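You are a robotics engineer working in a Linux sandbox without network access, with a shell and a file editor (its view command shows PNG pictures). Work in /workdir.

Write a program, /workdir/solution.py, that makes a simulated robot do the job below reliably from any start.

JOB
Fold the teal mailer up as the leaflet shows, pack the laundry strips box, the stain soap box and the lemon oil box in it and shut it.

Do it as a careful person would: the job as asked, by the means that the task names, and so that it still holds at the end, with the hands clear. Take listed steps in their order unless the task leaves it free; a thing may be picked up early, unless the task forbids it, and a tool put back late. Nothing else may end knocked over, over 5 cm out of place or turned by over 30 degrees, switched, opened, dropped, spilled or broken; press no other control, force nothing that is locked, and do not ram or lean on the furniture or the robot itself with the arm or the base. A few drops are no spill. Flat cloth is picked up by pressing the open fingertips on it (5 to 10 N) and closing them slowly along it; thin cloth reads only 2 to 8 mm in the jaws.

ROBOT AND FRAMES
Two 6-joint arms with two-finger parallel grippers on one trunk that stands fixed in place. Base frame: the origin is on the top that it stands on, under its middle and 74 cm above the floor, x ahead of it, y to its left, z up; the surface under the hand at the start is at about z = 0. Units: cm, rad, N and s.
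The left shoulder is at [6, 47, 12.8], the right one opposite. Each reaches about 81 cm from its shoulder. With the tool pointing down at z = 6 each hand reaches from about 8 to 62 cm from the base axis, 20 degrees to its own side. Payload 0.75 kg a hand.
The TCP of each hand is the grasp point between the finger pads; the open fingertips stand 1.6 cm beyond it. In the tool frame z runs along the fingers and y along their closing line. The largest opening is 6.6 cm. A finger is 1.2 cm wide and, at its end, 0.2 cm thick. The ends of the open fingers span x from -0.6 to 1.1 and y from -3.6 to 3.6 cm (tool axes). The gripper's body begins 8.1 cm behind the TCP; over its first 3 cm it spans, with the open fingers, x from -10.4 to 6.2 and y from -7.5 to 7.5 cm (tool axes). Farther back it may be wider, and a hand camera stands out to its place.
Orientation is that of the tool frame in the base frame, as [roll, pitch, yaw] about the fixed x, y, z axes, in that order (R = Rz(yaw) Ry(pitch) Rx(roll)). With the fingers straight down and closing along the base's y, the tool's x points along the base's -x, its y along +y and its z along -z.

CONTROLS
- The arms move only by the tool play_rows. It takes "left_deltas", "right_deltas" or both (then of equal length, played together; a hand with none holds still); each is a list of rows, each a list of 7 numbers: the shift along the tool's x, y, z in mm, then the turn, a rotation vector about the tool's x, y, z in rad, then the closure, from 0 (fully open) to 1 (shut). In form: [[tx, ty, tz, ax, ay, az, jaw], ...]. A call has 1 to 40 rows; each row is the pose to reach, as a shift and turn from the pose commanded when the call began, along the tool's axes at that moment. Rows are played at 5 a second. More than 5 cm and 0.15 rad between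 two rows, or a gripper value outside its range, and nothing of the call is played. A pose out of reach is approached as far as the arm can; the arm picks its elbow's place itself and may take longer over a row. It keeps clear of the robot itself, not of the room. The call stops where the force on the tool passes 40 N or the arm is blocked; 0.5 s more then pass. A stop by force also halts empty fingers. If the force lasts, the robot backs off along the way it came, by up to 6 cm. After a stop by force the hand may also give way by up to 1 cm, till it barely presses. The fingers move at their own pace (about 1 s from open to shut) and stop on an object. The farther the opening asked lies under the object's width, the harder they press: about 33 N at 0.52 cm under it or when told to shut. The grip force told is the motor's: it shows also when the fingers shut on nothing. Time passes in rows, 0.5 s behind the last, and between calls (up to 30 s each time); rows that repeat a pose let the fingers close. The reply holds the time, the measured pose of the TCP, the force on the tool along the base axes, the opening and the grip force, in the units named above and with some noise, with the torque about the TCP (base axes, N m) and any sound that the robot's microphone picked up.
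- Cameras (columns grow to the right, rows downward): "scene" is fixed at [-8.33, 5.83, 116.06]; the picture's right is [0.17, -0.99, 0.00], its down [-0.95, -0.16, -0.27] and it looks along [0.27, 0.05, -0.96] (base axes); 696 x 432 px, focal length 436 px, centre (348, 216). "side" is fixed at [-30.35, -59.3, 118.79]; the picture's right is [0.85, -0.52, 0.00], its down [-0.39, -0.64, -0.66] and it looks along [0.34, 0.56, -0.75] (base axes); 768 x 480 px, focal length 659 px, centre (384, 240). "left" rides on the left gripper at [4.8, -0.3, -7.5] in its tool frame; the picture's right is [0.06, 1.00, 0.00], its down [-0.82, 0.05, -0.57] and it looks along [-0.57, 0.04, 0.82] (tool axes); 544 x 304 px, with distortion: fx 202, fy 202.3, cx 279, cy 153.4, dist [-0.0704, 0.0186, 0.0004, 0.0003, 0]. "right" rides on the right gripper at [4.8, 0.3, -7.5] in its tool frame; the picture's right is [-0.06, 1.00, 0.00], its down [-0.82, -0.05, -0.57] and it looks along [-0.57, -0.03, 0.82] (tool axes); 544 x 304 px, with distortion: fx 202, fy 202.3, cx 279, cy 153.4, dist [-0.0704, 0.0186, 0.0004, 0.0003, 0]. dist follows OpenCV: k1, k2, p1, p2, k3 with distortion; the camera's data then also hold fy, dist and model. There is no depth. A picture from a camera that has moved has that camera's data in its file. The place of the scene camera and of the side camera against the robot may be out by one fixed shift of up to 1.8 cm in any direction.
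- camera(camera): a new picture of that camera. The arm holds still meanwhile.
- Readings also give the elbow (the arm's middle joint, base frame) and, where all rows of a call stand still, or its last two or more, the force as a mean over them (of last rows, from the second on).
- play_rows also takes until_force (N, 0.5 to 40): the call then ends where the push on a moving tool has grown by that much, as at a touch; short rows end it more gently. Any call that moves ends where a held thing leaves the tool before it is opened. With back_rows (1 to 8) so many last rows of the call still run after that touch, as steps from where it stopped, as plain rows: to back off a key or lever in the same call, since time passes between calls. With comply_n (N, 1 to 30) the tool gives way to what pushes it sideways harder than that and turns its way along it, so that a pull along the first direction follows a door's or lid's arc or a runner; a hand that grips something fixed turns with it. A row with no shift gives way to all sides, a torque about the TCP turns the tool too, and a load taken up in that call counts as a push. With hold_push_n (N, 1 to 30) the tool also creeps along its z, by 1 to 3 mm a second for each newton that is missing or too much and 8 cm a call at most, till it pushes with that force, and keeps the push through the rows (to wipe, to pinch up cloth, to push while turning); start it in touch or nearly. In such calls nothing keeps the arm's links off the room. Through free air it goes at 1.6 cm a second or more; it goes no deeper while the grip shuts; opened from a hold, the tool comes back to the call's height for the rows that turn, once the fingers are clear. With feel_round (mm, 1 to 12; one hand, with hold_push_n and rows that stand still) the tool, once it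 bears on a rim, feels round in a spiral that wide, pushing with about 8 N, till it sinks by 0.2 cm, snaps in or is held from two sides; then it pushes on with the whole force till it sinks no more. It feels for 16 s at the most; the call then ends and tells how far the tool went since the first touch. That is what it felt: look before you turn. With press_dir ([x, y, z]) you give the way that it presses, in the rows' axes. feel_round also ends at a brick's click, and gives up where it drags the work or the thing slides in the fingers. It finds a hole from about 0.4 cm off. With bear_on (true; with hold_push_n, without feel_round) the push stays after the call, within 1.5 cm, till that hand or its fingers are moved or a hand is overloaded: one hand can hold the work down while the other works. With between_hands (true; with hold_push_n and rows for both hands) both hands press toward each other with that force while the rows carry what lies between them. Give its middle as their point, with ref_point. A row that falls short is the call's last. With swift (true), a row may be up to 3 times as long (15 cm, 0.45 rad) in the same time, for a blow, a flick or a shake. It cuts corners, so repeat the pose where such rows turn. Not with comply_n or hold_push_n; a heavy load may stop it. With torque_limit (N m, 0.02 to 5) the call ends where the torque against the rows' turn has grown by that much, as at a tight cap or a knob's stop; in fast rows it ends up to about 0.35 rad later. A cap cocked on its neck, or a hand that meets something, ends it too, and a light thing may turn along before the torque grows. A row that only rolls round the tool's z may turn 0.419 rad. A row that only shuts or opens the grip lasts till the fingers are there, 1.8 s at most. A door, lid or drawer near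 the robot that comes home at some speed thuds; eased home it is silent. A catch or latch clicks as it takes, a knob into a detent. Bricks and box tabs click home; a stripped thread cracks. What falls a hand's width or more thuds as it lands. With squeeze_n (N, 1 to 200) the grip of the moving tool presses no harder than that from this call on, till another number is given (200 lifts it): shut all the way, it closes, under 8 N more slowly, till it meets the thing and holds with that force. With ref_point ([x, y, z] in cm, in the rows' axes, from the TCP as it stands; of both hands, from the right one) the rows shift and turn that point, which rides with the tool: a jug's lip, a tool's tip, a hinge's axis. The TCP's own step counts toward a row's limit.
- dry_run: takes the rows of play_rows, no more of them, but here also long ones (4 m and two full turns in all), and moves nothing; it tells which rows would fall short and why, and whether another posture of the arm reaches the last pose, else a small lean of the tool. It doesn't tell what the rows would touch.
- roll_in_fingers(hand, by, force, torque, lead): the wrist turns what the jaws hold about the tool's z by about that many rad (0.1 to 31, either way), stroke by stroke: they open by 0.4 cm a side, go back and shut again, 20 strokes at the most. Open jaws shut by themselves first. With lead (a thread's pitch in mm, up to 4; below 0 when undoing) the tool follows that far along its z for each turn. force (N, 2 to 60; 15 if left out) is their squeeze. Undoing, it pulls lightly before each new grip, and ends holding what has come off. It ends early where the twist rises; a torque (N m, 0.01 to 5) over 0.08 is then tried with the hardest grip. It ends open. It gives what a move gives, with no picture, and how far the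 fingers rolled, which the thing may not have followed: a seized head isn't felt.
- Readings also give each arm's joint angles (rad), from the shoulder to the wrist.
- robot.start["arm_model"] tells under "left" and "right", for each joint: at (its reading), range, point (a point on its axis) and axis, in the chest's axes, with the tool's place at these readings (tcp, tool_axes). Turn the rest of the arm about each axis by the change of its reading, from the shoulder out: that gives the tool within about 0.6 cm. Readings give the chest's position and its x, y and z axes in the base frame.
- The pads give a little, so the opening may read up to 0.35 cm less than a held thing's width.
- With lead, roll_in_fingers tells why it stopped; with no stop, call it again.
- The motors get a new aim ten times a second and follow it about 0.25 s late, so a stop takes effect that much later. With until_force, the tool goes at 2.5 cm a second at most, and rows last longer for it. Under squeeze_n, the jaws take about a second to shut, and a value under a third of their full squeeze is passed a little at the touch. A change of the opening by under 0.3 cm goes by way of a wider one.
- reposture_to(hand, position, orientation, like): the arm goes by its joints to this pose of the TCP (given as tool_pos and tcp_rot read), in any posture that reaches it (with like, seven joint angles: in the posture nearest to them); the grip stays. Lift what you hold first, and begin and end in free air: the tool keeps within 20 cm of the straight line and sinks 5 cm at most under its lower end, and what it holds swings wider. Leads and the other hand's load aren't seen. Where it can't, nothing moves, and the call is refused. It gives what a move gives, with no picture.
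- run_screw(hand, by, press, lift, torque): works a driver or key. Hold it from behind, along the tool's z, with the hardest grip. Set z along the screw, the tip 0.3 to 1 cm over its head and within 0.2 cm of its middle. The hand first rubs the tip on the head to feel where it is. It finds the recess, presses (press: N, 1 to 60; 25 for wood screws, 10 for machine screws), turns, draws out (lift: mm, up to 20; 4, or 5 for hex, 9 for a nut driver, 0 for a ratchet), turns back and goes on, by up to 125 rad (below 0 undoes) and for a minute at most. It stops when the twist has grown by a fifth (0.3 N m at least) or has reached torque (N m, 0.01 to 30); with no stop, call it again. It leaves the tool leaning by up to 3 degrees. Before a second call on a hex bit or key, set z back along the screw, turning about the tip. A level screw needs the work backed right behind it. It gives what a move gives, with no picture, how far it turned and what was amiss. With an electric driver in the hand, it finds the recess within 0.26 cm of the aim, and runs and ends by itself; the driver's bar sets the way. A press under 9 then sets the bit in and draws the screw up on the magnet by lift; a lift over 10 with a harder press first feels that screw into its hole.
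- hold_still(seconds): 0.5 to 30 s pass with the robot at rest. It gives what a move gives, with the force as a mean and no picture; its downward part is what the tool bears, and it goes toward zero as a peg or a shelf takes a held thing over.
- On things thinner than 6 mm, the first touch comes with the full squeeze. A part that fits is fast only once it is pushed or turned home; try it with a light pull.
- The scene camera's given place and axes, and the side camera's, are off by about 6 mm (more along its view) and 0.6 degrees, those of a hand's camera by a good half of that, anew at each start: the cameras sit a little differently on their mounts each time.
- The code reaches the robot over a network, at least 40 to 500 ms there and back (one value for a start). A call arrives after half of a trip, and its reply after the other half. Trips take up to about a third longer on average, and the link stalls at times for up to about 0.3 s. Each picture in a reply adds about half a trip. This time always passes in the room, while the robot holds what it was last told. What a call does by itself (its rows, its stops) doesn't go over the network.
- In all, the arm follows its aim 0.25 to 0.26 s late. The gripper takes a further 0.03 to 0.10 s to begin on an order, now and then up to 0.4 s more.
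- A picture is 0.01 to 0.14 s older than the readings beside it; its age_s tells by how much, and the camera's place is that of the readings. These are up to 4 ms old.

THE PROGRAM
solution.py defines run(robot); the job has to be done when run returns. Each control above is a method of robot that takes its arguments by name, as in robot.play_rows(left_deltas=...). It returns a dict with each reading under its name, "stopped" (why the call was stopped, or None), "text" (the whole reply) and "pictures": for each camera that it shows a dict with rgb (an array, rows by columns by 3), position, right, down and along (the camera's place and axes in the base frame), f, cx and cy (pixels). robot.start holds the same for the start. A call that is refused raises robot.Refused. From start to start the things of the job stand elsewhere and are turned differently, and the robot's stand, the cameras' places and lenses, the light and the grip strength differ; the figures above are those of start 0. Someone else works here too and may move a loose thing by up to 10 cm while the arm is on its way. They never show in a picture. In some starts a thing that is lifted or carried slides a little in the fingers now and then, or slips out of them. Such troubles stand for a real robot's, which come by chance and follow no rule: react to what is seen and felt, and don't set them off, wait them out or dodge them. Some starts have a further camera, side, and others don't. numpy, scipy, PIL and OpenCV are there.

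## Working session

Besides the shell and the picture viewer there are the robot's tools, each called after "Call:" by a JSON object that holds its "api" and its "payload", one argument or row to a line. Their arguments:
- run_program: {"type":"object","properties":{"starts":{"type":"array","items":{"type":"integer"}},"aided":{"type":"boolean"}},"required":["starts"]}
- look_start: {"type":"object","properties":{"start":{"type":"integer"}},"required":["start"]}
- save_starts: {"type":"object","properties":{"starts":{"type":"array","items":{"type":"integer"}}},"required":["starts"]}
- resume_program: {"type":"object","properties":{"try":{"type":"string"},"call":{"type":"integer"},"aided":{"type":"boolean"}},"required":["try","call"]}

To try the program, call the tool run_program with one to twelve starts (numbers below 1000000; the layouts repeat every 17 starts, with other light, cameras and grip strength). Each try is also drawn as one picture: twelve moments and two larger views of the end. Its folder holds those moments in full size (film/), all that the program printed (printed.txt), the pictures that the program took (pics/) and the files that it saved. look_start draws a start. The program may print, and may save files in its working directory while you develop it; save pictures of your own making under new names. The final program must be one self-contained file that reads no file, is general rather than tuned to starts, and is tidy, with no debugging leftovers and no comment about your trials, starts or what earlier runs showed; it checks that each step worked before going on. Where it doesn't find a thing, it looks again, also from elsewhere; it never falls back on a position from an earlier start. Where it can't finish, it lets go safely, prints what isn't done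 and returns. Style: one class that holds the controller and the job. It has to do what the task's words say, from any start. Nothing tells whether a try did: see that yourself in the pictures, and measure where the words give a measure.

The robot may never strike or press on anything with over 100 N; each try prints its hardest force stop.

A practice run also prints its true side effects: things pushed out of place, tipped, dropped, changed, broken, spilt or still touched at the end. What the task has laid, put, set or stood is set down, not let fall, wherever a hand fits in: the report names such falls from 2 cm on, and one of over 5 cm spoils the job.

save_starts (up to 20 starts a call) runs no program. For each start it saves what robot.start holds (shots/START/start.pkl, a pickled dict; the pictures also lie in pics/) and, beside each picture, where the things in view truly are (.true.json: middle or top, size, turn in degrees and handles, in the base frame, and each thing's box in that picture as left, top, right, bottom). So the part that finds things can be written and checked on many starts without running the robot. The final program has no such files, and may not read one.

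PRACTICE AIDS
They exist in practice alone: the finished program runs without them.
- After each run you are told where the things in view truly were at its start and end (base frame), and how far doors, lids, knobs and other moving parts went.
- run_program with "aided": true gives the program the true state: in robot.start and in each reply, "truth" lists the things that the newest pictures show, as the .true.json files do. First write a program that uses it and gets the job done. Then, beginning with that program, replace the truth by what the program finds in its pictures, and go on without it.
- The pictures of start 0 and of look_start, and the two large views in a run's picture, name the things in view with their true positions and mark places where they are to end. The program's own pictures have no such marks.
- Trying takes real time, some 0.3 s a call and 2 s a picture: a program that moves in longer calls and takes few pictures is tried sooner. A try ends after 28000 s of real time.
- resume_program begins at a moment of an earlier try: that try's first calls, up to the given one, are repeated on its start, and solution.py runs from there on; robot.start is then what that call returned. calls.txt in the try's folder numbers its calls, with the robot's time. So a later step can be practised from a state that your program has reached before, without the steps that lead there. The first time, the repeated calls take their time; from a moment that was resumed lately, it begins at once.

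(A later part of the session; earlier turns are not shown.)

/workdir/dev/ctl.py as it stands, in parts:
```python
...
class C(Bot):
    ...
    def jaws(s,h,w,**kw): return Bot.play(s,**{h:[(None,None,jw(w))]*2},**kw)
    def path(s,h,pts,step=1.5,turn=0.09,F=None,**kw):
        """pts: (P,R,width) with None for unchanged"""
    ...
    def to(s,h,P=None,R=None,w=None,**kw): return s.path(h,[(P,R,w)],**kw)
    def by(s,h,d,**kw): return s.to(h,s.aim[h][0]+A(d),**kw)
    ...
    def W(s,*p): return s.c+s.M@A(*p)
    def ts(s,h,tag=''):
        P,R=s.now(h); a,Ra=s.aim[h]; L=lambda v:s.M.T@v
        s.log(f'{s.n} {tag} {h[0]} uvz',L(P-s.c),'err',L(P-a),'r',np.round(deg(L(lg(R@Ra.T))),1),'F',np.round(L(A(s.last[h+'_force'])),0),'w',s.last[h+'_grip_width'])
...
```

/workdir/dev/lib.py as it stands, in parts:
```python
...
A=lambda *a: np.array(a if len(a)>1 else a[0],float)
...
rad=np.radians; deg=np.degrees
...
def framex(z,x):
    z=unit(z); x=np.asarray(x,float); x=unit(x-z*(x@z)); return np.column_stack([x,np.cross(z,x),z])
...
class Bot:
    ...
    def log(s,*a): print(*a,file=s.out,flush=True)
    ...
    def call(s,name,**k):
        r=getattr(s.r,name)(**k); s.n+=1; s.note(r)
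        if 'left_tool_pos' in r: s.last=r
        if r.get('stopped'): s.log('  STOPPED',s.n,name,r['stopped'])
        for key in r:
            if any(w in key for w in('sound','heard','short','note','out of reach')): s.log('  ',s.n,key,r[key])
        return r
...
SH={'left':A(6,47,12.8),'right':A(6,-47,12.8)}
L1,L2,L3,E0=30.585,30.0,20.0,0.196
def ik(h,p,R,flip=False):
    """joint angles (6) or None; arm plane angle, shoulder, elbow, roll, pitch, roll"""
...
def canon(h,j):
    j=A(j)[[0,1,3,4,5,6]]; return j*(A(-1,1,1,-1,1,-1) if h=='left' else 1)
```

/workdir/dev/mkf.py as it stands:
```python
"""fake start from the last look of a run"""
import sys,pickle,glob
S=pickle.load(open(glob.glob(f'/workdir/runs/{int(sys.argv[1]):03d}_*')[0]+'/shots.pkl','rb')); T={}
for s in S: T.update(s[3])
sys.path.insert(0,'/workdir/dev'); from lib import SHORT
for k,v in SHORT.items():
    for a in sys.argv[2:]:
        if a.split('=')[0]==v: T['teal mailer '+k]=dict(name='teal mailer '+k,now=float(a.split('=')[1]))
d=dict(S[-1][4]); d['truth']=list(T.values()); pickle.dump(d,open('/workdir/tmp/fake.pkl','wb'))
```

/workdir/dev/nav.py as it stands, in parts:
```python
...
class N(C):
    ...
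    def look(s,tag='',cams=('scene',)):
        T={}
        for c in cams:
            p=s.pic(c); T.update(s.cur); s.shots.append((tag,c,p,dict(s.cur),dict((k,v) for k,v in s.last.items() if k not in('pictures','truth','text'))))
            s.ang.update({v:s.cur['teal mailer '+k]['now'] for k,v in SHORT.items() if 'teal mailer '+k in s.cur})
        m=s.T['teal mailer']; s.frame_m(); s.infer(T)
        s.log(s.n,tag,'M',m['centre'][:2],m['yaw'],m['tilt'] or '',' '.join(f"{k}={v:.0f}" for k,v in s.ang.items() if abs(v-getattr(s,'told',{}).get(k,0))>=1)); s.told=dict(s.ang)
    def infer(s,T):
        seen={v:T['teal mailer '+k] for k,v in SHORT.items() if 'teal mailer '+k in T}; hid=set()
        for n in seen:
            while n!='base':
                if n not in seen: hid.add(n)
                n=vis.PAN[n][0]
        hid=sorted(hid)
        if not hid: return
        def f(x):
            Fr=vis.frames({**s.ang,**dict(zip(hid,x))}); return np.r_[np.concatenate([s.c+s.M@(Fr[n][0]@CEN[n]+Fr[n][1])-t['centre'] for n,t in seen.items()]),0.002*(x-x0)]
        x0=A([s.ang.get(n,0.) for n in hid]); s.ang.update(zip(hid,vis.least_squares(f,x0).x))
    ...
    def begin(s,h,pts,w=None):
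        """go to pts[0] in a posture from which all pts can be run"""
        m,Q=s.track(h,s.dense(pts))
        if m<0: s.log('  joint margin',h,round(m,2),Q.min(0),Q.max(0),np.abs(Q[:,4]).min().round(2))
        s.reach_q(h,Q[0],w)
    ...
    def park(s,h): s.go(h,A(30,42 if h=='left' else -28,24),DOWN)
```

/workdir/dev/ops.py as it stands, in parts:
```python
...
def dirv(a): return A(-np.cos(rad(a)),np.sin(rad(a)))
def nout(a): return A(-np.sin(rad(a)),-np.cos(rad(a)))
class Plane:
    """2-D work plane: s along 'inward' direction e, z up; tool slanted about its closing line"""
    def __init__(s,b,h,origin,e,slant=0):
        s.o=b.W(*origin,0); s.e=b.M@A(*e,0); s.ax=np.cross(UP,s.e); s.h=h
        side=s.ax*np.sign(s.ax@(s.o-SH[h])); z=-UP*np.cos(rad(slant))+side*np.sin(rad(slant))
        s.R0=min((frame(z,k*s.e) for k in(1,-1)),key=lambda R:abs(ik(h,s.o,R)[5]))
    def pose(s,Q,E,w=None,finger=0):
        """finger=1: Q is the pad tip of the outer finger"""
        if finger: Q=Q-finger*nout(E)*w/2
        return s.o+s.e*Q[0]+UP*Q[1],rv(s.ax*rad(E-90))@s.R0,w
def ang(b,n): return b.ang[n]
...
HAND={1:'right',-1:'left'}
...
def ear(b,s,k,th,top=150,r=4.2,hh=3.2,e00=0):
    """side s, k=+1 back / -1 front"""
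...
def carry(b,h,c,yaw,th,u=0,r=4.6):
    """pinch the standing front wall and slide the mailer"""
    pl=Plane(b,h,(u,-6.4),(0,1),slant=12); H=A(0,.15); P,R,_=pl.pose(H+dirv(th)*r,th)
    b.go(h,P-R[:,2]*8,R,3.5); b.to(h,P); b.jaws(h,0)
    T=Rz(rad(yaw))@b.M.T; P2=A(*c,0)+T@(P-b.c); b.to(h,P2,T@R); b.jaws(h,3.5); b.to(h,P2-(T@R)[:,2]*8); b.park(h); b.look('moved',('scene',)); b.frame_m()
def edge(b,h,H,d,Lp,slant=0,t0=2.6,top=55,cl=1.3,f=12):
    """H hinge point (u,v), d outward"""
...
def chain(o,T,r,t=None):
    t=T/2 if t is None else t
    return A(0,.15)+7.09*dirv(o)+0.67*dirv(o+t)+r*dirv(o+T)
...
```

```bash
cd /workdir; python dev/view.py -k scene -s 55 -n 4 -w 380
```

```text
/workdir/runs/033_start2
2 start M [26.6, 12.9] -115.0  F=92 eLF=-39 B=59
11 moved M [27.2, 11.1] -90.0  F=93
15 hold l uvz [-14.06  -0.14   0.88] err [-0.06 -0.14  0.33] r [ 0.  -0.3  0.2] F [-9. -7. 30.] w 0.0
17 ear r uvz [6.13 6.65 3.74] err [ 0.02 -0.07  0.04] r [ 0.1 -0.   0.1] F [ 6. -2.  0.] w 0.0
18 ear M [27.4, 10.9] -90.0  Lt=1 F=92 eRB=157 B=56 Lid=-0 Ro=2
  STOPPED 21 play_rows stopped in row 21 (left hand): the force on the tool passed its limit at 48 N (the readings are from after the stop); the commanded pose is now the measured one
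21 ear r uvz [11.47 -1.37  2.74] err [0. 0. 0.] r [0. 0. 0.] F [-5.  1. -1.] w 0.0
22 ear M [29.3, 12.4] -87.0  eRB=81 Ri=1 Ro=-0 eRF=53
28 done M [30.1, 15.0] -86.0  F=91 Rt=10 Ro=-3
31 hold r uvz [14.06 -0.06  0.61] err [ 0.06 -0.06  0.06] r [-0.5 -0.1 -0.2] F [ 5. -2. 19.] w 0.0
33 ear l uvz [-6.12  6.94  3.77] err [-0.02  0.1   0.08] r [ 0.2 -0.1  0.1] F [-3. -3.  1.] w 0.0
34 ear M [30.1, 15.0] -86.0  eLB=164 B=55 Rt=1 Ro=-0 eRF=26
37 ear l uvz [-7.92 -4.59  2.87] err [-1.86  0.38 -0.48] r [-0.5  2.4 -0.3] F [-25.  -7.   7.] w 0.0
38 ear M [31.4, 12.0] -79.0 1 Lo=-2 F=92 eLF=80 eLB=85
44 done M [31.2, 13.3] -85.0  Lo=-0 F=91 eLF=41 Rt=-0
```

View /workdir/tmp/v.png

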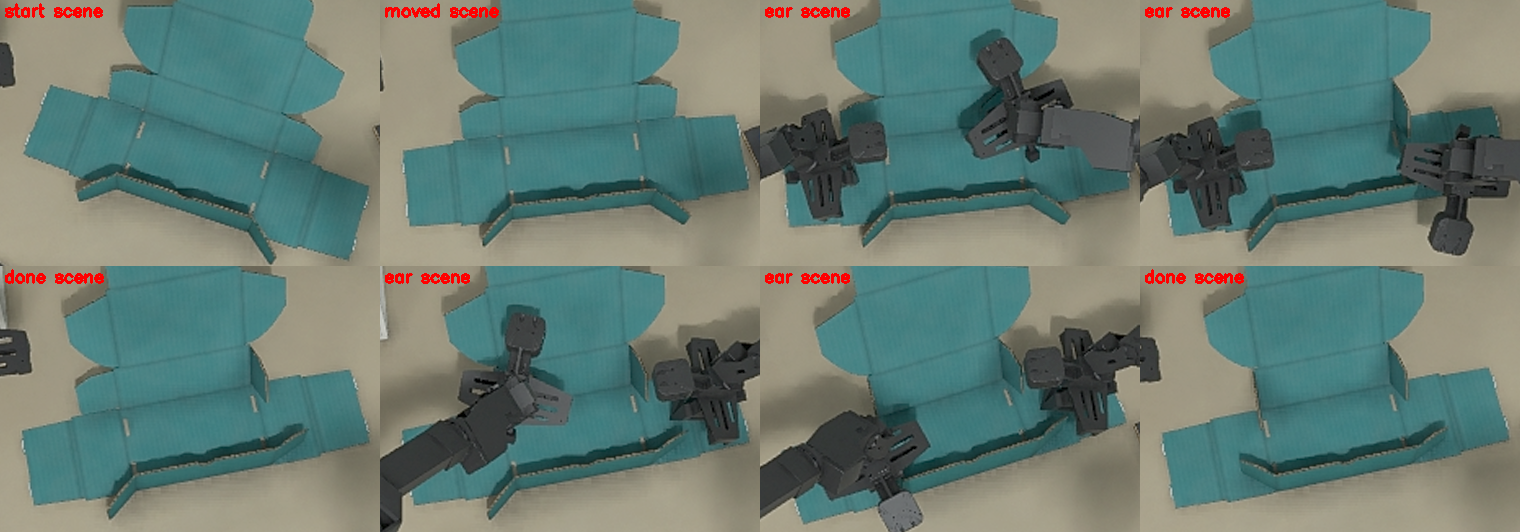

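```bash
cd /workdir; cat >> dev/ops.py <<'E'
def holdF(b,h,u,a,slant=20,f=8,r=4.3):
    pl=Plane(b,h,(u,-6.4),(0,1),slant=slant); H=A(0,.15); a0=b.ang['F']; at=lambda a:pl.pose(H+dirv(a)*r,a)[:2]
    P,R=at(a0); b.begin(h,[(P-R[:,2]*8,R),(P,R),at(a)],3.5); b.to(h,P); b.jaws(h,0); b.to(h,*at(a),F=R[:,2]*0+A(0,0,-f)); b.ts(h,'holdF')
    def free(a1=92):
        P,R=at(a1); b.to(h,P,R); b.jaws(h,3.5); b.to(h,P-R[:,2]*8); b.park(h)
    return free
def holdear(b,s,a=91,f=6,lean=35):
    h=HAND[s]; e=rad(b.ang['eRB' if s>0 else 'eLB'])
    def at(a):
        w=A(0,np.cos(rad(a)),np.sin(rad(a))); n=A(0,-np.sin(rad(a)),np.cos(rad(a)))
        return b.W(*(A(s*10.1,6.4,.15)+4.2*w+3.4*n)),b.M@framex(-(w*np.cos(rad(lean))+n*np.sin(rad(lean))),-n)
    P,R=at(b.ang['B']); seq=[at(x) for x in np.linspace(b.ang['B'],a,8)]
    b.begin(h,[(P-R[:,2]*8,R)]+seq,3.5); b.to(h,P); b.jaws(h,0); b.path(h,seq,F=A(0,0,-f)); b.ts(h,'holdear')
    def free():
        P,R=at(a); b.to(h,P,R); b.jaws(h,3); b.to(h,P-R[:,2]*8); b.park(h)
    return free
def roll(b,s,r=4.0,v=-1,slant=0,cams=('side',)):
    h=HAND[s]; k='R' if s>0 else 'L'; pl=Plane(b,h,(s*10.33,v),(-s,0),slant); T0=b.ang.get(k+'t',0)+b.ang[k+'i']; o0=b.ang.get(k+'o',0); pts=[]
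    for o in np.linspace(o0,88,19):
        T=T0+(70-T0)*(o-o0)/(88-o0); th=o+T; E=np.interp(th,[45,100],[46,68]); d=np.interp(th,[45,85],[1.5,6.7-r])
        Q=chain(o,T,6.7,0.2*T)-d*dirv(max(th,E+24))+nout(th)*0.35; w=np.interp(th,[70,125],[0,6.6])
        pts.append(pl.pose(Q,E,w,-1))
    P,R,_=pts[0]; pre=[(P-pl.e*2+UP*5,R,0),(P-pl.e*2,R,0)]; p2=[]
    for T in np.linspace(70,180,23)[1:]:
        E=np.interp(T,[100,150],[68,90]); Q=chain(90,T,r,np.interp(T,[70,130,180],[14,30,90]))+nout(90+T)*0.17; w=min(6.6,(Q[0]+0.17)/np.sin(rad(E))); p2.append(pl.pose(Q,E,w,-1))
    b.begin(h,pre+pts+p2,0); b.path(h,pre[1:]); cams=cams+(h,)
    for seg in(pts[:10],pts[10:],p2[:6],p2[6:12],p2[12:17],p2[17:]): b.path(h,seg); b.ts(h); b.look('sw',cams)
    b.jaws(h,0); b.log(b.last[h+'_grip_width']); b.look('shut',cams)
E
cat > dev/exp.py <<'E'
from ops import *
def go(b):
    b.look('start',('side','scene')); b.ang.update(eRF=26,eRB=80,Ro=0,Rt=0)
    carry(b,'left',(27,11),-90,b.ang['F'],u=-2.5)
    for s in(1,-1):
        h=HAND[s]; free=holdF(b,HAND[-s],-s*7,78)
        ear(b,s,-1,78,top=160,e00=20); b.park(h); free(); b.look('done',('scene','side'))
    edge(b,'left',(-18.09,0),(-1,0),6.7,top=50); b.park('left'); b.look('lifted',('scene','side'))
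E
python dev/mkf.py 33 F=92 B=55 Lid=0 eRF=26 eLF=41 eRB=80 Ro=0 Rt=0; python dev/fake.py
```

```text
 calls 56
5 left F (-0.9, 2); 6 left F (-0.9, 2); 13 left F (-1.4, 2); 14 left F (-1.4, 2); 15 left F (-0.8, 2); 17 right eRF (-0.6, 2); 17 right F (-0.7, 2); 21 left F (-0.9, 2); 22 left F (-0.9, 2); 29 right F (-0.3, 2); 30 right F (-0.3, 2); 31 right F (-0.4, 2); 34 left eLF (-1.0, 2); 34 left F (-1.1, 2); 36 left F (-0.5, 2); 36 left eLF (-0.5, 2); 38 right F (-0.4, 2)
```

Call:
{"api": "resume_program", "payload": {
  "try": "033_start2",
  "call": 185,
  "aided": true
}}

```text
start 2: the program ran to its end; ended at 336 s after 56 calls; force stops 1, the hardest at 48 N; side effects: none; picture: runs/034_start2/film.png
truly, at the start (base frame, cm): teal mailer middle [10.8, 20.3, 0.2], turned -111.0 degrees; laundry strips box middle [27.7, -22.1, 1.7], turned -76.0 degrees; teal mailer inside top [11.2, 20.2, 0.3], turned -111.0 degrees; stain soap box middle [18.9, -24.3, 1.8], turned -76.0 degrees; lemon oil box middle [10.7, -26.4, 1.8], turned -76.0 degrees; teal mailer tuck flap middle [38.0, 9.8, 0.2], turned to -0.0 degrees (shut 90.0, open 0.0); teal mailer lid middle [29.2, 13.2, 0.2], turned to -0.0 degrees (shut 90.0, open 0.0); teal mailer right lid wing middle [25.0, 2.1, 0.2], turned to 0.0 degrees (shut 90.0, open 0.0); teal mailer left lid wing middle [33.6, 24.2, 0.2], turned to 0.0 degrees (shut 90.0, open 0.0); teal mailer back wall middle [20.1, 16.7, 0.2], turned to -0.0 degrees (shut 90.0, open 0.0); small black board middle [19.2, -24.3, 0.5], turned -76.0 degrees; teal mailer right back ear middle [15.3, 4.8, 0.2], turned to 0.0 degrees (shut 90.0, open 0.0); teal mailer left back ear middle [24.6, 28.8, 0.2], turned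 to 0.0 degrees (shut 90.0, open 0.0); teal mailer right outer wall middle [5.8, 7.4, 0.2], turned to 0.0 degrees (shut 90.0, open 0.0); teal mailer left outer wall middle [15.9, 33.3, 0.2], turned to 0.0 degrees (shut 90.0, open 0.0); teal mailer right wall top middle [4.4, 3.8, 0.2], turned to 0.0 degrees (shut 90.0, open 0.0)
truly, at the end (base frame, cm): teal mailer middle [27.3, 10.6, 0.2], turned -90.0 degrees; laundry strips box middle [27.7, -22.4, 1.7], turned -76.0 degrees; teal mailer inside top [27.7, 10.6, 0.3], turned -90.0 degrees; stain soap box middle [18.9, -24.6, 1.8], turned -77.0 degrees; lemon oil box middle [10.6, -26.5, 1.8], turned -77.0 degrees; teal mailer left lid wing middle [41.1, 22.5, 11.4], turned to 0.2 degrees (shut 90.0, open 0.0); teal mailer left inner wall middle [27.3, 32.1, 1.0], turned to 14.3 degrees (shut 90.0, open 0.0); small black board middle [19.2, -24.5, 0.5], turned -77.0 degrees; teal mailer left wall top middle [27.3, 28.4, 0.2], turned to -0.7 degrees (shut 90.0, open 0.0); teal mailer left back ear middle [33.2, 20.9, 4.6], turned to 84.5 degrees (shut 90.0, open 0.0); orange t-shirt middle [33.6, 62.3, 3.1]; teal mailer left outer wall middle [27.3, 24.5, 0.2], turned to 0.1 degrees (shut 90.0, open 0.0); teal mailer right inner wall middle [27.3, -11.0, 0.2], turned to 0.4 degrees (shut 90.0, open 0.0); teal mailer left front ear middle [23.9, 21.1, 3.5], turned to 81.4 degrees (shut 90.0, open 0.0); teal mailer right lid wing middle [41.0, -1.2, 11.4], turned to 0.6 degrees (shut 90.0, open 0.0); teal mailer right wall top middle [27.3, -7.2, 0.2], turned to 0.6 degrees (shut 90.0, open 0.0)
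truly, parts that move: teal mailer tuck flap turns from 90 (shut) to 0 (open) degrees: -0 at the start, -0 to -0 on the way, 0 at the end; teal mailer lid turns from 90 (shut) to 0 (open) degrees: -0 at the start, -0.8 to -0 on the way, -0.8 at the end; teal mailer right lid wing turns from 90 (shut) to 0 (open) degrees: 0 at the start, 0 to 0.7 on the way, 0.6 at the end; teal mailer left lid wing turns from 90 (shut) to 0 (open) degrees: 0 at the start, 0 to 0.3 on the way, 0.2 at the end; teal mailer back wall turns from 90 (shut) to 0 (open) degrees: -0 at the start, -0 to 59.5 on the way, 57.1 at the end; teal mailer right back ear turns from 90 (shut) to 0 (open) degrees: 0 at the start, 0 to 156.5 on the way, 79.8 at the end; teal mailer left back ear turns from 90 (shut) to 0 (open) degrees: 0 at the start, 0 to 165.3 on the way, 84.5 at the end; teal mailer right outer wall turns from 90 (shut) to 0 (open) degrees: 0 at the start, -0.1 to 1.7 on the way, 0.4 at the end
```

```bash
cd /workdir; python dev/view.py -k scene -s 55 -n 4 -w 380
```

```text
/workdir/runs/034_start2
2 start M [31.4, 13.0] -88.0  Lt=1 eLF=36 eLB=85 B=55 F=92
11 moved M [27.3, 11.2] -90.0  Lid=-2 B=56 F=91 eRF=26 eRB=80
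15 holdF l uvz [-7.   -7.32  4.47] err [-0.   -0.03  0.12] r [ 0.1 -0.2 -0.5] F [3. 1. 8.] w 0.17
17 ear r uvz [ 6.28 -5.07  3.68] err [0.23 0.59 0.1 ] r [ 0.2  0.2 -0.3] F [ 7. -1.  0.] w 0.0
18 ear M [27.4, 11.2] -90.0  F=78 eRF=162
26 done M [27.5, 11.0] -90.0  Lid=1 F=93
31 holdF r uvz [ 7.01 -7.28  4.35] err [ 0.01  0.01 -0.01] r [-0.3 -0.   0. ] F [-7.  2.  5.] w 0.18
34 ear l uvz [-6.17 -5.42  3.55] err [-0.12  0.24 -0.03] r [ 0.3  0.2 -0.3] F [-4. -0. -0.] w 0.0
35 ear M [27.4, 10.9] -90.0  eLF=161 B=56 F=78 eRF=83
43 done M [27.6, 11.1] -90.0  eLF=83 F=92
47 down l uvz [-21.87  -0.39   0.31] err [-0.08 -0.39  0.01] r [-0.7  0.3 -0. ] F [-4. -6. 30.] w 6.59
grip 16.3
49 top 0.1 l uvz [-20.32   0.45   3.39] err [-0.14  0.45  0.69] r [ 0.5 -0.9  0.5] F [-3.  1. 22.] w 5.21
53 rel M [27.3, 10.6] -90.0  Li=14 Lt=-1 Lid=-1 eLF=81
56 lifted M [27.3, 10.6] -90.0  Lid=1
```

View /workdir/tmp/v.png

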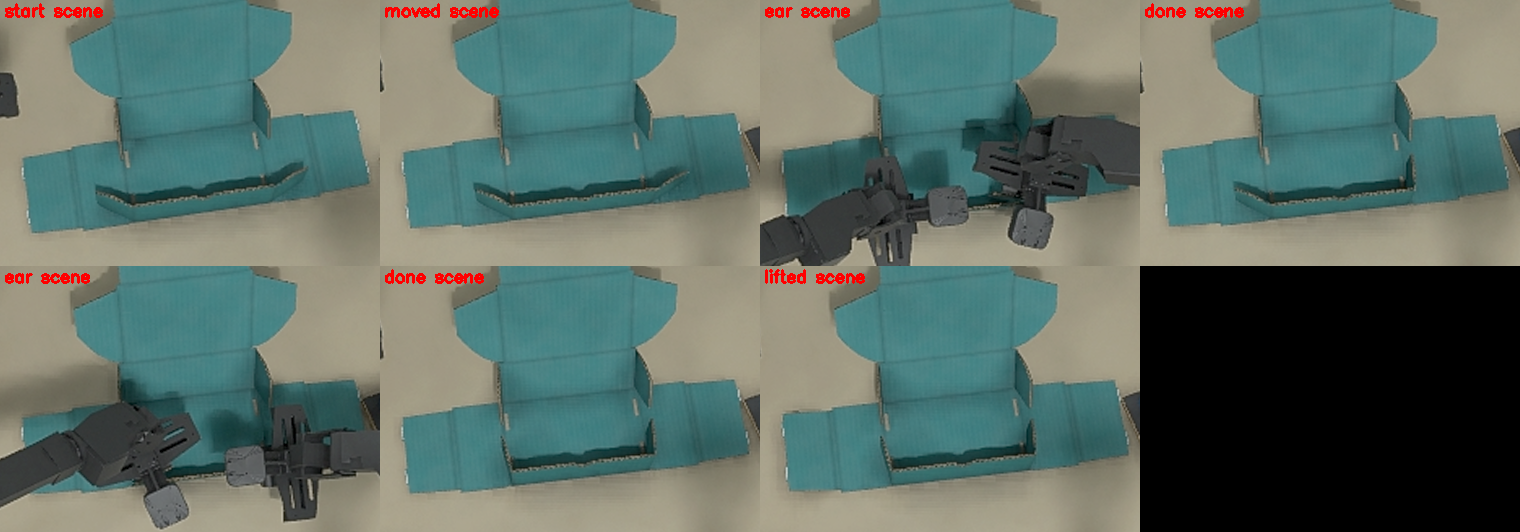

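```bash
cd /workdir; python - <<'E'
s=open('dev/ops.py').read()
s=s.replace("def __init__(s,b,h,origin,e,slant=0):","def __init__(s,b,h,origin,e,slant=0,cam=None):")
s=s.replace("key=lambda R:abs(ik(h,s.o,R)[5]))\n    def pose","key=lambda R:abs(ik(h,s.o,R)[5]) if cam is None else -R[:,0]@b.M@A(cam))\n    def pose")
s=s.replace("pl=Plane(b,h,(s*10.33,v),(-s,0),slant); T0","pl=Plane(b,h,(s*10.33,v),(-s,0),slant,(0,1,0)); T0")
s+='''def crease(b,s,v=-1.5):
    h=HAND[s]; k='R' if s>0 else 'L'; pl=Plane(b,h,(s*10.33,v),(-s,0),0,(0,1,0)); t0=b.ang[k+'i']
    def under(t):
        e=chain(0,t,6.7,0)+nout(t)*0.15; return pl.pose(e-dirv(46)*min(2.8,(e[1]-0.45)/np.sin(rad(46))),46,2.6,1)
    P,R,_=under(t0); pre=[(P-pl.e*2+UP*4,R,2.6),(P-pl.e*2,R,2.6),(P,R,2.6)]; up=[under(t) for t in np.linspace(t0,46,8)]
    pin=lambda o,T:pl.pose(chain(o,T,3.9,0.1*T),o+T,0)
    fold=[pin(0,T) for T in np.linspace(46,112,14)]; lift=[pin(o,115-o) for o in np.linspace(0,62,12)]
    b.begin(h,pre+up+fold+lift,2.6); b.path(h,pre[1:]+up+fold[:1]); b.jaws(h,0); b.look('pinch',('side',h)); b.path(h,fold); b.ts(h); b.look('fold',('side',h)); b.path(h,lift); b.ts(h); b.look('lift',('side',h))
    P,R,_=pin(35,55); b.to(h,P,R); b.jaws(h,3); b.by(h,UP*6); b.look('free',('side',h))
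'''
open('dev/ops.py','w').write(s)
E
cat > dev/exp.py <<'E'
from ops import *
def go(b):
    b.look('start',('side','scene')); b.ang.update(eRF=83,eRB=80,Ro=0,Rt=0)
    free=holdear(b,1); b.look('held',('side','right')); crease(b,-1); roll(b,-1)
    h='left'; b.jaws(h,3); b.look('open',('side',h)); b.by(h,UP*8); b.park(h); free(); b.look('end',('side','scene'))
E
python dev/mkf.py 34 F=92 B=56 Lid=0 eRF=83 eLF=83 eRB=80 Ro=0 Rt=0; python dev/fake.py
```

```text
  joint margin left -0.42 [-1.03 -0.23  1.79  2.05 -1.57 -1.08] [ 0.16  0.18  2.66  3.39 -0.77  0.93] 0.77
  joint margin left -0.17 [-0.93 -0.33  2.05  2.1  -1.11 -0.93] [ 0.23  0.1   2.64  3.14 -0.75  1.01] 0.75
 calls 60
6 right eRB (-1.0, 2); 15 left q [-0.94  0.07  2.13 -2.93 -1.25 -1.02]; 18 left q [-1.05  0.16  1.79 -2.91 -1.63 -1.09]; 21 left q [-0.8  -0.19  2.21 -3.13 -1.16 -0.79]; 22 left q [-0.8  -0.19  2.21 -3.13 -1.16 -0.79]; 23 left q [-0.8  -0.26  2.05 -3.13 -1.39 -0.79]; 38 left q [-0.9   0.01  2.13  3.03 -0.94 -0.81]; 41 left q [-0.95  0.09  2.07 -3.12 -1.04 -0.94]; 41 left eLF (-1.0, 2); 44 left eLF (-1.3, 2); 44 left q [-0.93  0.07  2.11 -3.12 -1.01 -0.92]; 47 left eLF (-0.9, 2); 47 left q [-0.93  0.07  2.11 -3.12 -1.01 -0.92]; 50 left eLF (-0.9, 2); 50 left q [-0.93  0.07  2.11 -3.12 -1.01 -0.92]; 53 left q [-0.93 -0.06  1.95 -3.12 -1.28 -0.92]
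```

```bash
cd /workdir; python - <<'E'
s=open('dev/ops.py').read()
s=s.replace("pl=Plane(b,h,(s*10.33,v),(-s,0),slant,(0,1,0)); T0","pl=Plane(b,h,(s*10.33,v),(-s,0),slant,(0,-1,0)); T0").replace("v=-1,slant=0,","v=-0.5,slant=25,")
s=s.replace("def crease(b,s,v=-1.5):","def crease(b,s,v=-0.5,slant=25):").replace("(-s,0),0,(0,1,0)); t0","(-s,0),slant,(0,-1,0)); t0")
open('dev/ops.py','w').write(s)
E
python dev/fake.py
```

```text
  joint margin left -0.19 [-1.23 -0.44  1.99 -1.92  0.2  -1.46] [0.15 0.09 2.94 0.63 1.38 1.51] 0.2
  joint margin left -0.2 [-1.17 -0.59  2.24 -1.81  0.39 -1.59] [0.28 0.02 2.95 0.6  0.86 1.65] 0.39
 calls 61
6 right eRB (-1.0, 2); 11 left Li (-0.8, 2); 15 left q [-0.67 -0.43  2.77 -0.14  0.16 -0.6 ]; 29 left table -0.8; 30 left table -0.7; 45 left eLF (-0.6, 3); 48 left eLF (-0.6, 3); 51 left eLF (-0.6, 3)
```

```bash
cd /workdir; sed -i "s/    free=holdear(b,1);/    carry(b,'left',(34,11.5),-90,92,u=-2.5); free=holdear(b,1);/" dev/exp.py; python - <<'E'
import pickle
d=pickle.load(open('/workdir/tmp/fake.pkl','rb'))
for t in d['truth']:
    if 'centre' in t and t['name'].startswith('teal'): t['centre']=[t['centre'][0]+6.7,t['centre'][1]+.9,t['centre'][2]]
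pickle.dump(d,open('/workdir/tmp/fake.pkl','wb'))
E
python dev/fake.py
```

```text
             ~~~~~~~^^^^^
  File "/workdir/dev/ops.py", line 122, in holdear
    b.begin(h,[(P-R[:,2]*8,R)]+seq,3.5); b.to(h,P); b.jaws(h,0); b.path(h,seq,F=A(0,0,-f)); b.ts(h,'holdear')
    ~~~~~~~^^^^^^^^^^^^^^^^^^^^^^^^^^^^
  File "/workdir/dev/nav.py", line 81, in begin
    m,Q=s.track(h,s.dense(pts))
        ~~~~~~~^^^^^^^^^^^^^^^^
  File "/workdir/dev/nav.py", line 49, in track
    if Q[-1] is None: raise ValueError(f'{h} cannot reach {poses[len(Q)-1][0]}')
                      ^^^^^^^^^^^^^^^^^^^^^^^^^^^^^^^^^^^^^^^^^^^^^^^^^^^^^^^^^^
ValueError: right cannot reach [39.79  1.4  13.53]

 calls 11
5 left F (-0.9, 2); 6 left F (-0.9, 2); 7 left F (-0.9, 2); 8 left F (-0.9, 2)
```

```bash
cd /workdir; sed -i "s/(34,11.5),-90,92,u=-2.5); free=holdear(b,1);/(32,11.5),-90,92,u=-2.5); free=holdear(b,1,lean=50);/; s/crease(b,-1); roll(b,-1)/crease(b,-1,slant=20); roll(b,-1,slant=20,v=-1)/" dev/exp.py; python - <<'E'
import pickle
d=pickle.load(open('/workdir/tmp/fake.pkl','rb'))
for t in d['truth']:
    if 'centre' in t and t['name'].startswith('teal'): t['centre']=[t['centre'][0]-2,t['centre'][1],t['centre'][2]]
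pickle.dump(d,open('/workdir/tmp/fake.pkl','wb'))
E
python dev/fake.py
```

```text
 calls 70
5 left F (-0.9, 2); 6 left F (-0.9, 2); 7 left F (-0.9, 2); 8 left F (-0.9, 2); 13 right eRB (-0.5, 2); 14 right eRB (-0.5, 2); 15 right eRB (-1.4, 2); 15 right eRF (-1.2, 4); 20 left Li (-0.4, 2); 38 left table -0.7; 39 left table -0.4; 54 left eLF (-0.4, 3); 57 left eLF (-0.4, 3); 60 left eLF (-0.4, 3); 65 right eRF (-0.5, 4); 66 right eRF (-0.5, 4)
```

Call:
{"api": "resume_program", "payload": {
  "try": "034_start2",
  "call": 241,
  "aided": true
}}

```text
start 2: the program ran to its end; ended at 410 s after 70 calls; force stops 4, the hardest at 45 N; side effects: none; picture: runs/035_start2/film.png
truly, at the start (base frame, cm): teal mailer middle [10.8, 20.3, 0.2], turned -111.0 degrees; laundry strips box middle [27.7, -22.1, 1.7], turned -76.0 degrees; teal mailer inside top [11.2, 20.2, 0.3], turned -111.0 degrees; stain soap box middle [18.9, -24.3, 1.8], turned -76.0 degrees; lemon oil box middle [10.7, -26.4, 1.8], turned -76.0 degrees; teal mailer tuck flap middle [38.0, 9.8, 0.2], turned to -0.0 degrees (shut 90.0, open 0.0); teal mailer lid middle [29.2, 13.2, 0.2], turned to -0.0 degrees (shut 90.0, open 0.0); teal mailer right lid wing middle [25.0, 2.1, 0.2], turned to 0.0 degrees (shut 90.0, open 0.0); teal mailer left lid wing middle [33.6, 24.2, 0.2], turned to 0.0 degrees (shut 90.0, open 0.0); teal mailer back wall middle [20.1, 16.7, 0.2], turned to -0.0 degrees (shut 90.0, open 0.0); small black board middle [19.2, -24.3, 0.5], turned -76.0 degrees; teal mailer right back ear middle [15.3, 4.8, 0.2], turned to 0.0 degrees (shut 90.0, open 0.0); teal mailer left back ear middle [24.6, 28.8, 0.2], turned to 0.0 degrees (shut 90.0, open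 0.0); teal mailer right outer wall middle [5.8, 7.4, 0.2], turned to 0.0 degrees (shut 90.0, open 0.0); teal mailer left outer wall middle [15.9, 33.3, 0.2], turned to 0.0 degrees (shut 90.0, open 0.0); teal mailer right wall top middle [4.4, 3.8, 0.2], turned to 0.0 degrees (shut 90.0, open 0.0)
truly, at the end (base frame, cm): teal mailer middle [35.4, 9.6, 0.2], turned -99.0 degrees; laundry strips box middle [27.8, -22.7, 1.7], turned -77.0 degrees; teal mailer inside top [35.8, 9.5, 0.3], turned -99.0 degrees; stain soap box middle [18.9, -24.8, 1.8], turned -77.0 degrees; lemon oil box middle [10.6, -26.6, 1.8], turned -77.0 degrees; teal mailer left inner wall middle [38.3, 27.7, 5.6], turned to 67.4 degrees (shut 90.0, open 0.0); small black board middle [19.2, -24.7, 0.5], turned -77.0 degrees; teal mailer left wall top middle [38.2, 26.9, 2.0], turned to -0.0 degrees (shut 90.0, open 0.0); teal mailer right inner wall middle [31.9, -11.7, 0.3], turned to 0.7 degrees (shut 90.0, open 0.0); orange t-shirt middle [33.6, 62.3, 3.1]; teal mailer left front ear middle [33.4, 20.4, 3.7], turned to 82.4 degrees (shut 90.0, open 0.0); teal mailer right lid wing middle [44.5, -3.9, 12.7], turned to 0.6 degrees (shut 90.0, open 0.0); teal mailer left lid wing middle [48.3, 19.5, 12.7], turned to 0.2 degrees (shut 90.0, open 0.0); teal mailer left outer wall middle [37.6, 23.2, 1.1], turned to 14.7 degrees (shut 90.0, open 0.0); teal mailer right wall top middle [32.5, -8.0, 0.2], turned to 0.7 degrees (shut 90.0, open 0.0); teal mailer left back ear middle [41.9, 18.9, 4.4], turned to 84.9 degrees (shut 90.0, open 0.0)
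truly, parts that move: teal mailer tuck flap turns from 90 (shut) to 0 (open) degrees: -0 at the start, -0 to -0 on the way, 0 at the end; teal mailer lid turns from 90 (shut) to 0 (open) degrees: -0 at the start, -0.7 to -0 on the way, -0.6 at the end; teal mailer right lid wing turns from 90 (shut) to 0 (open) degrees: 0 at the start, 0 to 0.6 on the way, 0.6 at the end; teal mailer left lid wing turns from 90 (shut) to 0 (open) degrees: 0 at the start, 0 to 0.2 on the way, 0.2 at the end; teal mailer back wall turns from 90 (shut) to 0 (open) degrees: -0 at the start, -0 to 87.6 on the way, 69.4 at the end; teal mailer right back ear turns from 90 (shut) to 0 (open) degrees: 0 at the start, 0 to 91.3 on the way, 80.7 at the end; teal mailer left back ear turns from 90 (shut) to 0 (open) degrees: 0 at the start, 0 to 95.7 on the way, 84.9 at the end; teal mailer right outer wall turns from 90 (shut) to 0 (open) degrees: 0 at the start, 0 to 0.8 on the way, 0.2 at the end
```

```bash
cd /workdir; python dev/view.py -k side -s 42 -n 5 -w 300
```

```text
/workdir/runs/035_start2
2 start M [27.3, 10.6] -90.0  Rt=1 Li=16 eLF=80 eLB=84 B=55 F=93 Lid=3
11 moved M [32.0, 11.3] -91.0  B=59 F=91 Lid=-3 eRF=83 eRB=80
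15 holdear r uvz [10.23  3.05  4.34] err [0.13 0.13 0.05] r [-0.1 -0.1 -0. ] F [-0.  1. 10.] w 0.19
17 held M [32.2, 11.1] -93.0 1 B=88 Lid=-1 eRB=88
  STOPPED 20 play_rows stopped in row 6 (left hand): the force on the tool passed its limit at 40 N (the readings are from after the stop); the commanded pose is now the measured one
23 pinch M [32.3, 11.1] -94.0  
24  l uvz [-15.57   0.19   5.84] err [1.02 1.08 1.94] r [ 3.7 -1.2 -2.1] F [ 4.  0. 20.] w 0.18
26 fold M [32.9, 10.5] -95.0  Li=110 Lt=-0 Lid=1 eRF=85 eRB=88
27  l uvz [-13.54  -1.31  10.71] err [-0.76  0.37  0.15] r [0.4 0.9 0.4] F [-7. -2.  1.] w 0.19
29 lift M [32.7, 10.5] -92.0 1 Li=72 Lt=5 Lo=40 eLF=82 F=86 Lid=-0 eRF=87 eRB=90
34 free M [32.4, 10.9] -93.0  Li=57 Lt=1 Lo=16 eRF=85 eRB=88
39  l uvz [-16.26  -0.9    9.02] err [-0.13  0.1  -0.02] r [0.  0.1 0.1] F [-2. -3.  0.] w 5.5
41 sw M [32.3, 10.9] -93.0  Li=87 Lt=6 Lo=33 Lid=-2
42  l uvz [-10.04  -0.7    8.57] err [-0.11  0.2   0.1 ] r [0.5 0.1 0.4] F [-3. -2.  1.] w 6.6
44 sw M [32.2, 10.9] -93.0  Li=110 Lt=9 Lo=27
45  l uvz [-8.12  0.    8.53] err [0.19 0.8  2.08] r [ 2.4 -1.7  0.6] F [-10.  -9.  29.] w 4.7
47 sw M [32.8, 10.2] -92.0  Li=114 Lo=38 eLF=96 eLB=96 eRF=88 eRB=91
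  STOPPED 48 play_rows stopped in row 2 (left hand): the force on the tool passed its limit at 42 N (the readings are from after the stop); the commanded pose is now the measured one
48  l uvz [-8.57 -0.34  8.7 ] err [0. 0. 0.] r [0. 0. 0.] F [-1.  1.  5.] w 5.02
50 sw M [32.9, 10.1] -92.0  Lo=37 eLF=92 eLB=92
  STOPPED 51 play_rows stopped in row 7 (left hand): the force on the tool passed its limit at 40 N (the readings are from after the stop); the commanded pose is now the measured one
51  l uvz [-8.77 -0.23  8.08] err [0. 0. 0.] r [0. 0. 0.] F [ 0. -0.  4.] w 2.89
53 sw M [33.1, 10.0] -92.0  Li=116 Lt=8 Lo=34 eLF=89 eLB=89
  STOPPED 54 play_rows stopped in row 6 (left hand): the force on the tool passed its limit at 45 N (the readings are from after the stop); the commanded pose is now the measured one
54  l uvz [-9.19 -0.36  7.91] err [0. 0. 0.] r [0. 0. 0.] F [-1. -2.  5.] w 2.46
56 sw M [33.1, 10.0] -92.0  
0.02
59 shut M [33.2, 10.0] -93.0  Li=68 Lt=-0 Lo=15 eLF=82 eLB=85
62 open M [33.2, 10.0] -93.0  
70 end M [35.4, 9.6] -99.0  B=69 Lid=1
```

View /workdir/tmp/v.png

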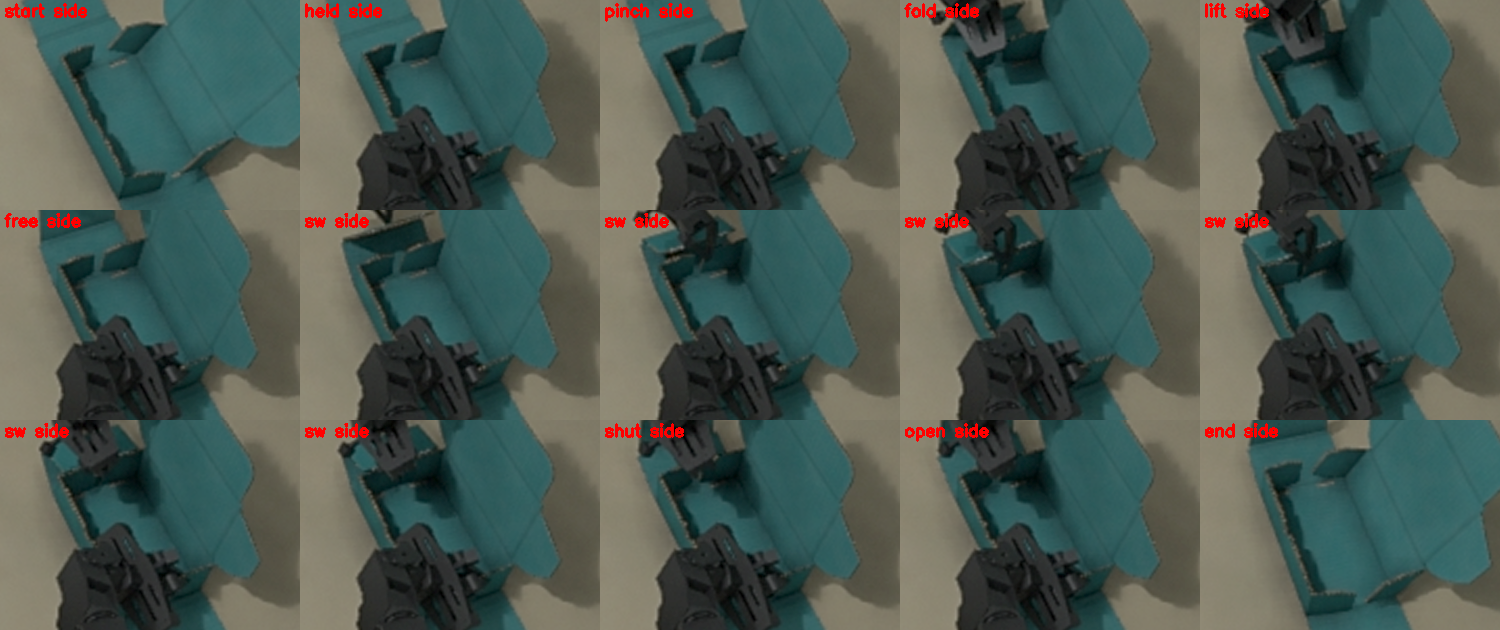

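```bash
cd /workdir; python - <<'E'
s=open('dev/lib.py').read()
s=s.replace("""s.log('  STOPPED',s.n,name,r['stopped'])""","""s.log('  STOPPED',s.n,name,r['stopped'].split('(the readings')[0].replace('the force on the tool passed its limit','force'),[canon(h,r[h+'_joint angles']) for h in SH if h+' hand' in r['stopped']])""")
open('dev/lib.py','w').write(s)
E
cat >> dev/ops.py <<'E'
def raise_(b,s,v=-0.5,slant=20):
    h=HAND[s]; k='R' if s>0 else 'L'; pl=Plane(b,h,(s*10.33,v),(-s,0),slant,(0,-1,0)); o0=b.ang[k+'o']; T0=b.ang[k+'i']+b.ang[k+'t']
    pin=lambda o,T:pl.pose(chain(o,T,3.9,0.1*T),o+T,0)[:2]; P,R=pin(o0,T0)
    lift=[pin(o,np.interp(o,[o0,60],[T0,50])) for o in np.linspace(o0,84,14)]
    b.begin(h,[(P-R[:,2]*7,R)]+lift,3); b.to(h,P); b.jaws(h,0); b.path(h,lift); b.ts(h); b.look('lift',('side',h))
    b.path(h,[pin(o,52) for o in(75,65,55,45)]); b.jaws(h,3); b.by(h,-b.aim[h][1][:,2]*6); b.look('free',('side',h))
def roll2(b,s,v=-1,slant=20,d2=4.0,cams=('side',)):
    h=HAND[s]; k='R' if s>0 else 'L'; pl=Plane(b,h,(s*10.33,v),(-s,0),slant,(0,-1,0)); o0=b.ang[k+'o']; H=A(0,.15); E0=42
    Q=lambda o:H+7.76*dirv(o)-1.7*dirv(max(o,E0+24))+nout(o)*0.35
    p1=[pl.pose(Q(o),E0,0) for o in np.linspace(o0-4,76,10)]; P,R,_=p1[0]; pre=[(P-pl.e*3+UP*5,R,0),(P-pl.e*2.5,R,0)]
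    Q1=A(-0.25,6.15); p2=[pl.pose(Q(76),E0,w,1) for w in(1,2,3)]+[pl.pose(Q(76)+(Q1-Q(76))*t,E0,3+2.3*t,1) for t in(.33,.66,1)]; p3=[]
    for T in np.linspace(60,180,25):
        P2=chain(90,T,d2,np.interp(T,[60,140,180],[6,20,90]))+nout(90+T)*0.17; P1=A(-0.2,min(6.15,P2[1])); d=P2-P1
        p3.append(pl.pose(P1,deg(np.arctan2(d[0],d[1])),np.linalg.norm(d),1))
    b.begin(h,pre+p1+p2+p3,0); b.path(h,pre[1:]); cams=cams+(h,)
    for seg in(p1,p2[:3],p2[3:],p3[:7],p3[7:13],p3[13:19],p3[19:]): b.path(h,seg); b.ts(h); b.look('sw',cams)
    b.jaws(h,0); b.log(b.last[h+'_grip_width']); b.look('shut',cams)
E
cat > dev/exp.py <<'E'
from ops import *
def go(b):
    b.look('start',('side','scene')); b.ang.update(eRF=83,eRB=80,Ro=0,Rt=0)
    carry(b,'left',(33,12.5),-90,92,u=-2.5); free=holdear(b,1,lean=45); b.look('held',('side','right')); raise_(b,-1); roll2(b,-1)
    h='left'; b.jaws(h,3); b.look('open',('side',h)); b.by(h,UP*8); b.park(h); free(); b.look('end',('side','scene'))
E
python dev/mkf.py 35 F=92 B=65 Lid=0 eRF=83 eLF=83 eRB=80 Ro=0 Rt=0 Lo=15 Li=67; python - <<'E'
import pickle
d=pickle.load(open('/workdir/tmp/fake.pkl','rb'))
for t in d['truth']:
    if t['name']=='teal mailer': t['centre']=[33,12.5,.2]; t['yaw']=-90
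d['truth']=[t for t in d['truth']]
pickle.dump(d,open('/workdir/tmp/fake.pkl','wb'))
E
sed -i 's/    def infer(s,T):/    def infer(s,T):\n        if getattr(s.r,"warn",None) is not None: return/' dev/nav.py; python dev/fake.py
```

```text
  tight transit left -0.6
 calls 69
5 left F (-0.9, 2); 6 left F (-0.9, 2); 7 left F (-0.9, 2); 8 left F (-0.9, 2); 14 right eRB (-0.5, 2); 15 right eRB (-0.5, 2); 16 right eRB (-1.4, 2); 16 right eRF (-0.5, 4); 21 left Li (-1.0, 2); 22 left Li (-1.0, 2); 23 left Li (-1.0, 2); 23 clear -1.0; 26 clear 0.6; 34 left table -1.0; 35 left table -1.1; 35 left Li (-2.3, 4); 44 left q [-0.67 -0.2   2.45 -0.84  0.25 -0.02]; 53 left eLF (-0.6, 3); 56 left eLF (-0.6, 3); 59 left eLF (-0.6, 3)
```

```bash
cd /workdir; sed -i 's/for o in np.linspace(o0,84,14)/for o in np.linspace(o0,75,14)/; s/for o in(75,65,55,45)/for o in(68,60,52,45)/' dev/ops.py
```

```text
(no output)
```

Call:
{"api": "resume_program", "payload": {
  "try": "035_start2",
  "call": 311,
  "aided": true
}}

```text
start 2: the program ran to its end; ended at 424 s after 11 calls; force stops 3, the hardest at 40 N; side effects: none; picture: runs/036_start2/film.png
truly, at the start (base frame, cm): teal mailer middle [10.8, 20.3, 0.2], turned -111.0 degrees; laundry strips box middle [27.7, -22.1, 1.7], turned -76.0 degrees; teal mailer inside top [11.2, 20.2, 0.3], turned -111.0 degrees; stain soap box middle [18.9, -24.3, 1.8], turned -76.0 degrees; lemon oil box middle [10.7, -26.4, 1.8], turned -76.0 degrees; teal mailer tuck flap middle [38.0, 9.8, 0.2], turned to -0.0 degrees (shut 90.0, open 0.0); teal mailer lid middle [29.2, 13.2, 0.2], turned to -0.0 degrees (shut 90.0, open 0.0); teal mailer right lid wing middle [25.0, 2.1, 0.2], turned to 0.0 degrees (shut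 90.0, open 0.0); teal mailer left lid wing middle [33.6, 24.2, 0.2], turned to 0.0 degrees (shut 90.0, open 0.0); teal mailer back wall middle [20.1, 16.7, 0.2], turned to -0.0 degrees (shut 90.0, open 0.0); small black board middle [19.2, -24.3, 0.5], turned -76.0 degrees; teal mailer right back ear middle [15.3, 4.8, 0.2], turned to 0.0 degrees (shut 90.0, open 0.0); teal mailer left back ear middle [24.6, 28.8, 0.2], turned to 0.0 degrees (shut 90.0, open 0.0); teal mailer right outer wall middle [5.8, 7.4, 0.2], turned to 0.0 degrees (shut 90.0, open 0.0); teal mailer left outer wall middle [15.9, 33.3, 0.2], turned to 0.0 degrees (shut 90.0, open 0.0); teal mailer right wall top middle [4.4, 3.8, 0.2], turned to 0.0 degrees (shut 90.0, open 0.0)
truly, at the end (base frame, cm): teal mailer middle [33.2, 12.5, 0.2], turned -91.0 degrees; laundry strips box middle [27.8, -22.7, 1.7], turned -77.0 degrees; teal mailer inside top [33.6, 12.5, 0.3], turned -91.0 degrees; stain soap box middle [18.9, -24.8, 1.8], turned -77.0 degrees; lemon oil box middle [10.6, -26.6, 1.8], turned -77.0 degrees; teal mailer left inner wall middle [33.4, 30.7, 4.6], turned to 80.3 degrees (shut 90.0, open 0.0); teal mailer left lid wing middle [44.9, 24.2, 12.5], turned to 0.2 degrees (shut 90.0, open 0.0); teal mailer left wall top middle [33.4, 30.2, 1.0], turned to 0.9 degrees (shut 90.0, open 0.0); small black board middle [19.2, -24.7, 0.5], turned -77.0 degrees; teal mailer left front ear middle [29.7, 23.4, 3.6], turned to 72.8 degrees (shut 90.0, open 0.0); teal mailer left outer wall middle [33.3, 26.4, 0.6], turned to 6.7 degrees (shut 90.0, open 0.0); teal mailer left back ear middle [38.3, 22.7, 4.4], turned to 84.8 degrees (shut 90.0, open 0.0); orange t-shirt middle [33.6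, 62.3, 3.1]; teal mailer right inner wall middle [33.0, -9.1, 0.3], turned to 0.7 degrees (shut 90.0, open 0.0); teal mailer right wall top middle [33.0, -5.3, 0.2], turned to 0.7 degrees (shut 90.0, open 0.0); teal mailer tuck flap middle [48.5, 12.3, 21.1], turned to 0.0 degrees (shut 90.0, open 0.0)
truly, parts that move: teal mailer tuck flap turns from 90 (shut) to 0 (open) degrees: -0 at the start, -0 to -0 on the way, 0 at the end; teal mailer lid turns from 90 (shut) to 0 (open) degrees: -0 at the start, -0.7 to -0 on the way, -0.5 at the end; teal mailer right lid wing turns from 90 (shut) to 0 (open) degrees: 0 at the start, 0 to 0.6 on the way, 0.6 at the end; teal mailer left lid wing turns from 90 (shut) to 0 (open) degrees: 0 at the start, 0 to 0.2 on the way, 0.2 at the end; teal mailer back wall turns from 90 (shut) to 0 (open) degrees: -0 at the start, -0 to 87.6 on the way, 67.4 at the end; teal mailer right back ear turns from 90 (shut) to 0 (open) degrees: 0 at the start, 0 to 91.3 on the way, 80.6 at the end; teal mailer left back ear turns from 90 (shut) to 0 (open) degrees: 0 at the start, 0 to 102.8 on the way, 84.8 at the end; teal mailer right outer wall turns from 90 (shut) to 0 (open) degrees: 0 at the start, 0 to 1 on the way, 0 at the end
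```

```bash
cd /workdir; python dev/view.py -k left -s 42 -n 4 -w 380
```

```text
/workdir/runs/036_start2
2 start M [35.5, 9.7] -100.0  Li=80 Lo=11 eLF=73 eLB=85
11 moved M [33.2, 12.5] -91.0  Lo=7 eRF=83 eRB=80
Traceback (most recent call last):
  File "solution.py", line 6, in run
    try: exp.go(b)
         ~~~~~~^^^
  File "/workdir/dev/exp.py", line 4, in go
    carry(b,'left',(33,12.5),-90,92,u=-2.5); free=holdear(b,1,lean=45); b.look('held',('side','right')); raise_(b,-1); roll2(b,-1)
                                                  ~~~~~~~^^^^^^^^^^^^^
  File "/workdir/dev/ops.py", line 121, in holdear
    P,R=at(b.ang['B']); seq=[at(x) for x in np.linspace(b.ang['B'],a,8)]
           ~~~~~^^^^^
KeyError: 'B'

Traceback (most recent call last):
  File "/workdir/dev/view.py", line 24, in <module>
    cv2.imwrite('/workdir/tmp/v.png',np.vstack([np.hstack(T[i:i+a.n]) for i in range(0,len(T),a.n)]))
                                     ~~~~~~~~~^^^^^^^^^^^^^^^^^^^^^^^^^^^^^^^^^^^^^^^^^^^^^^^^^^^^^^
ValueError: need at least one array to concatenate
```

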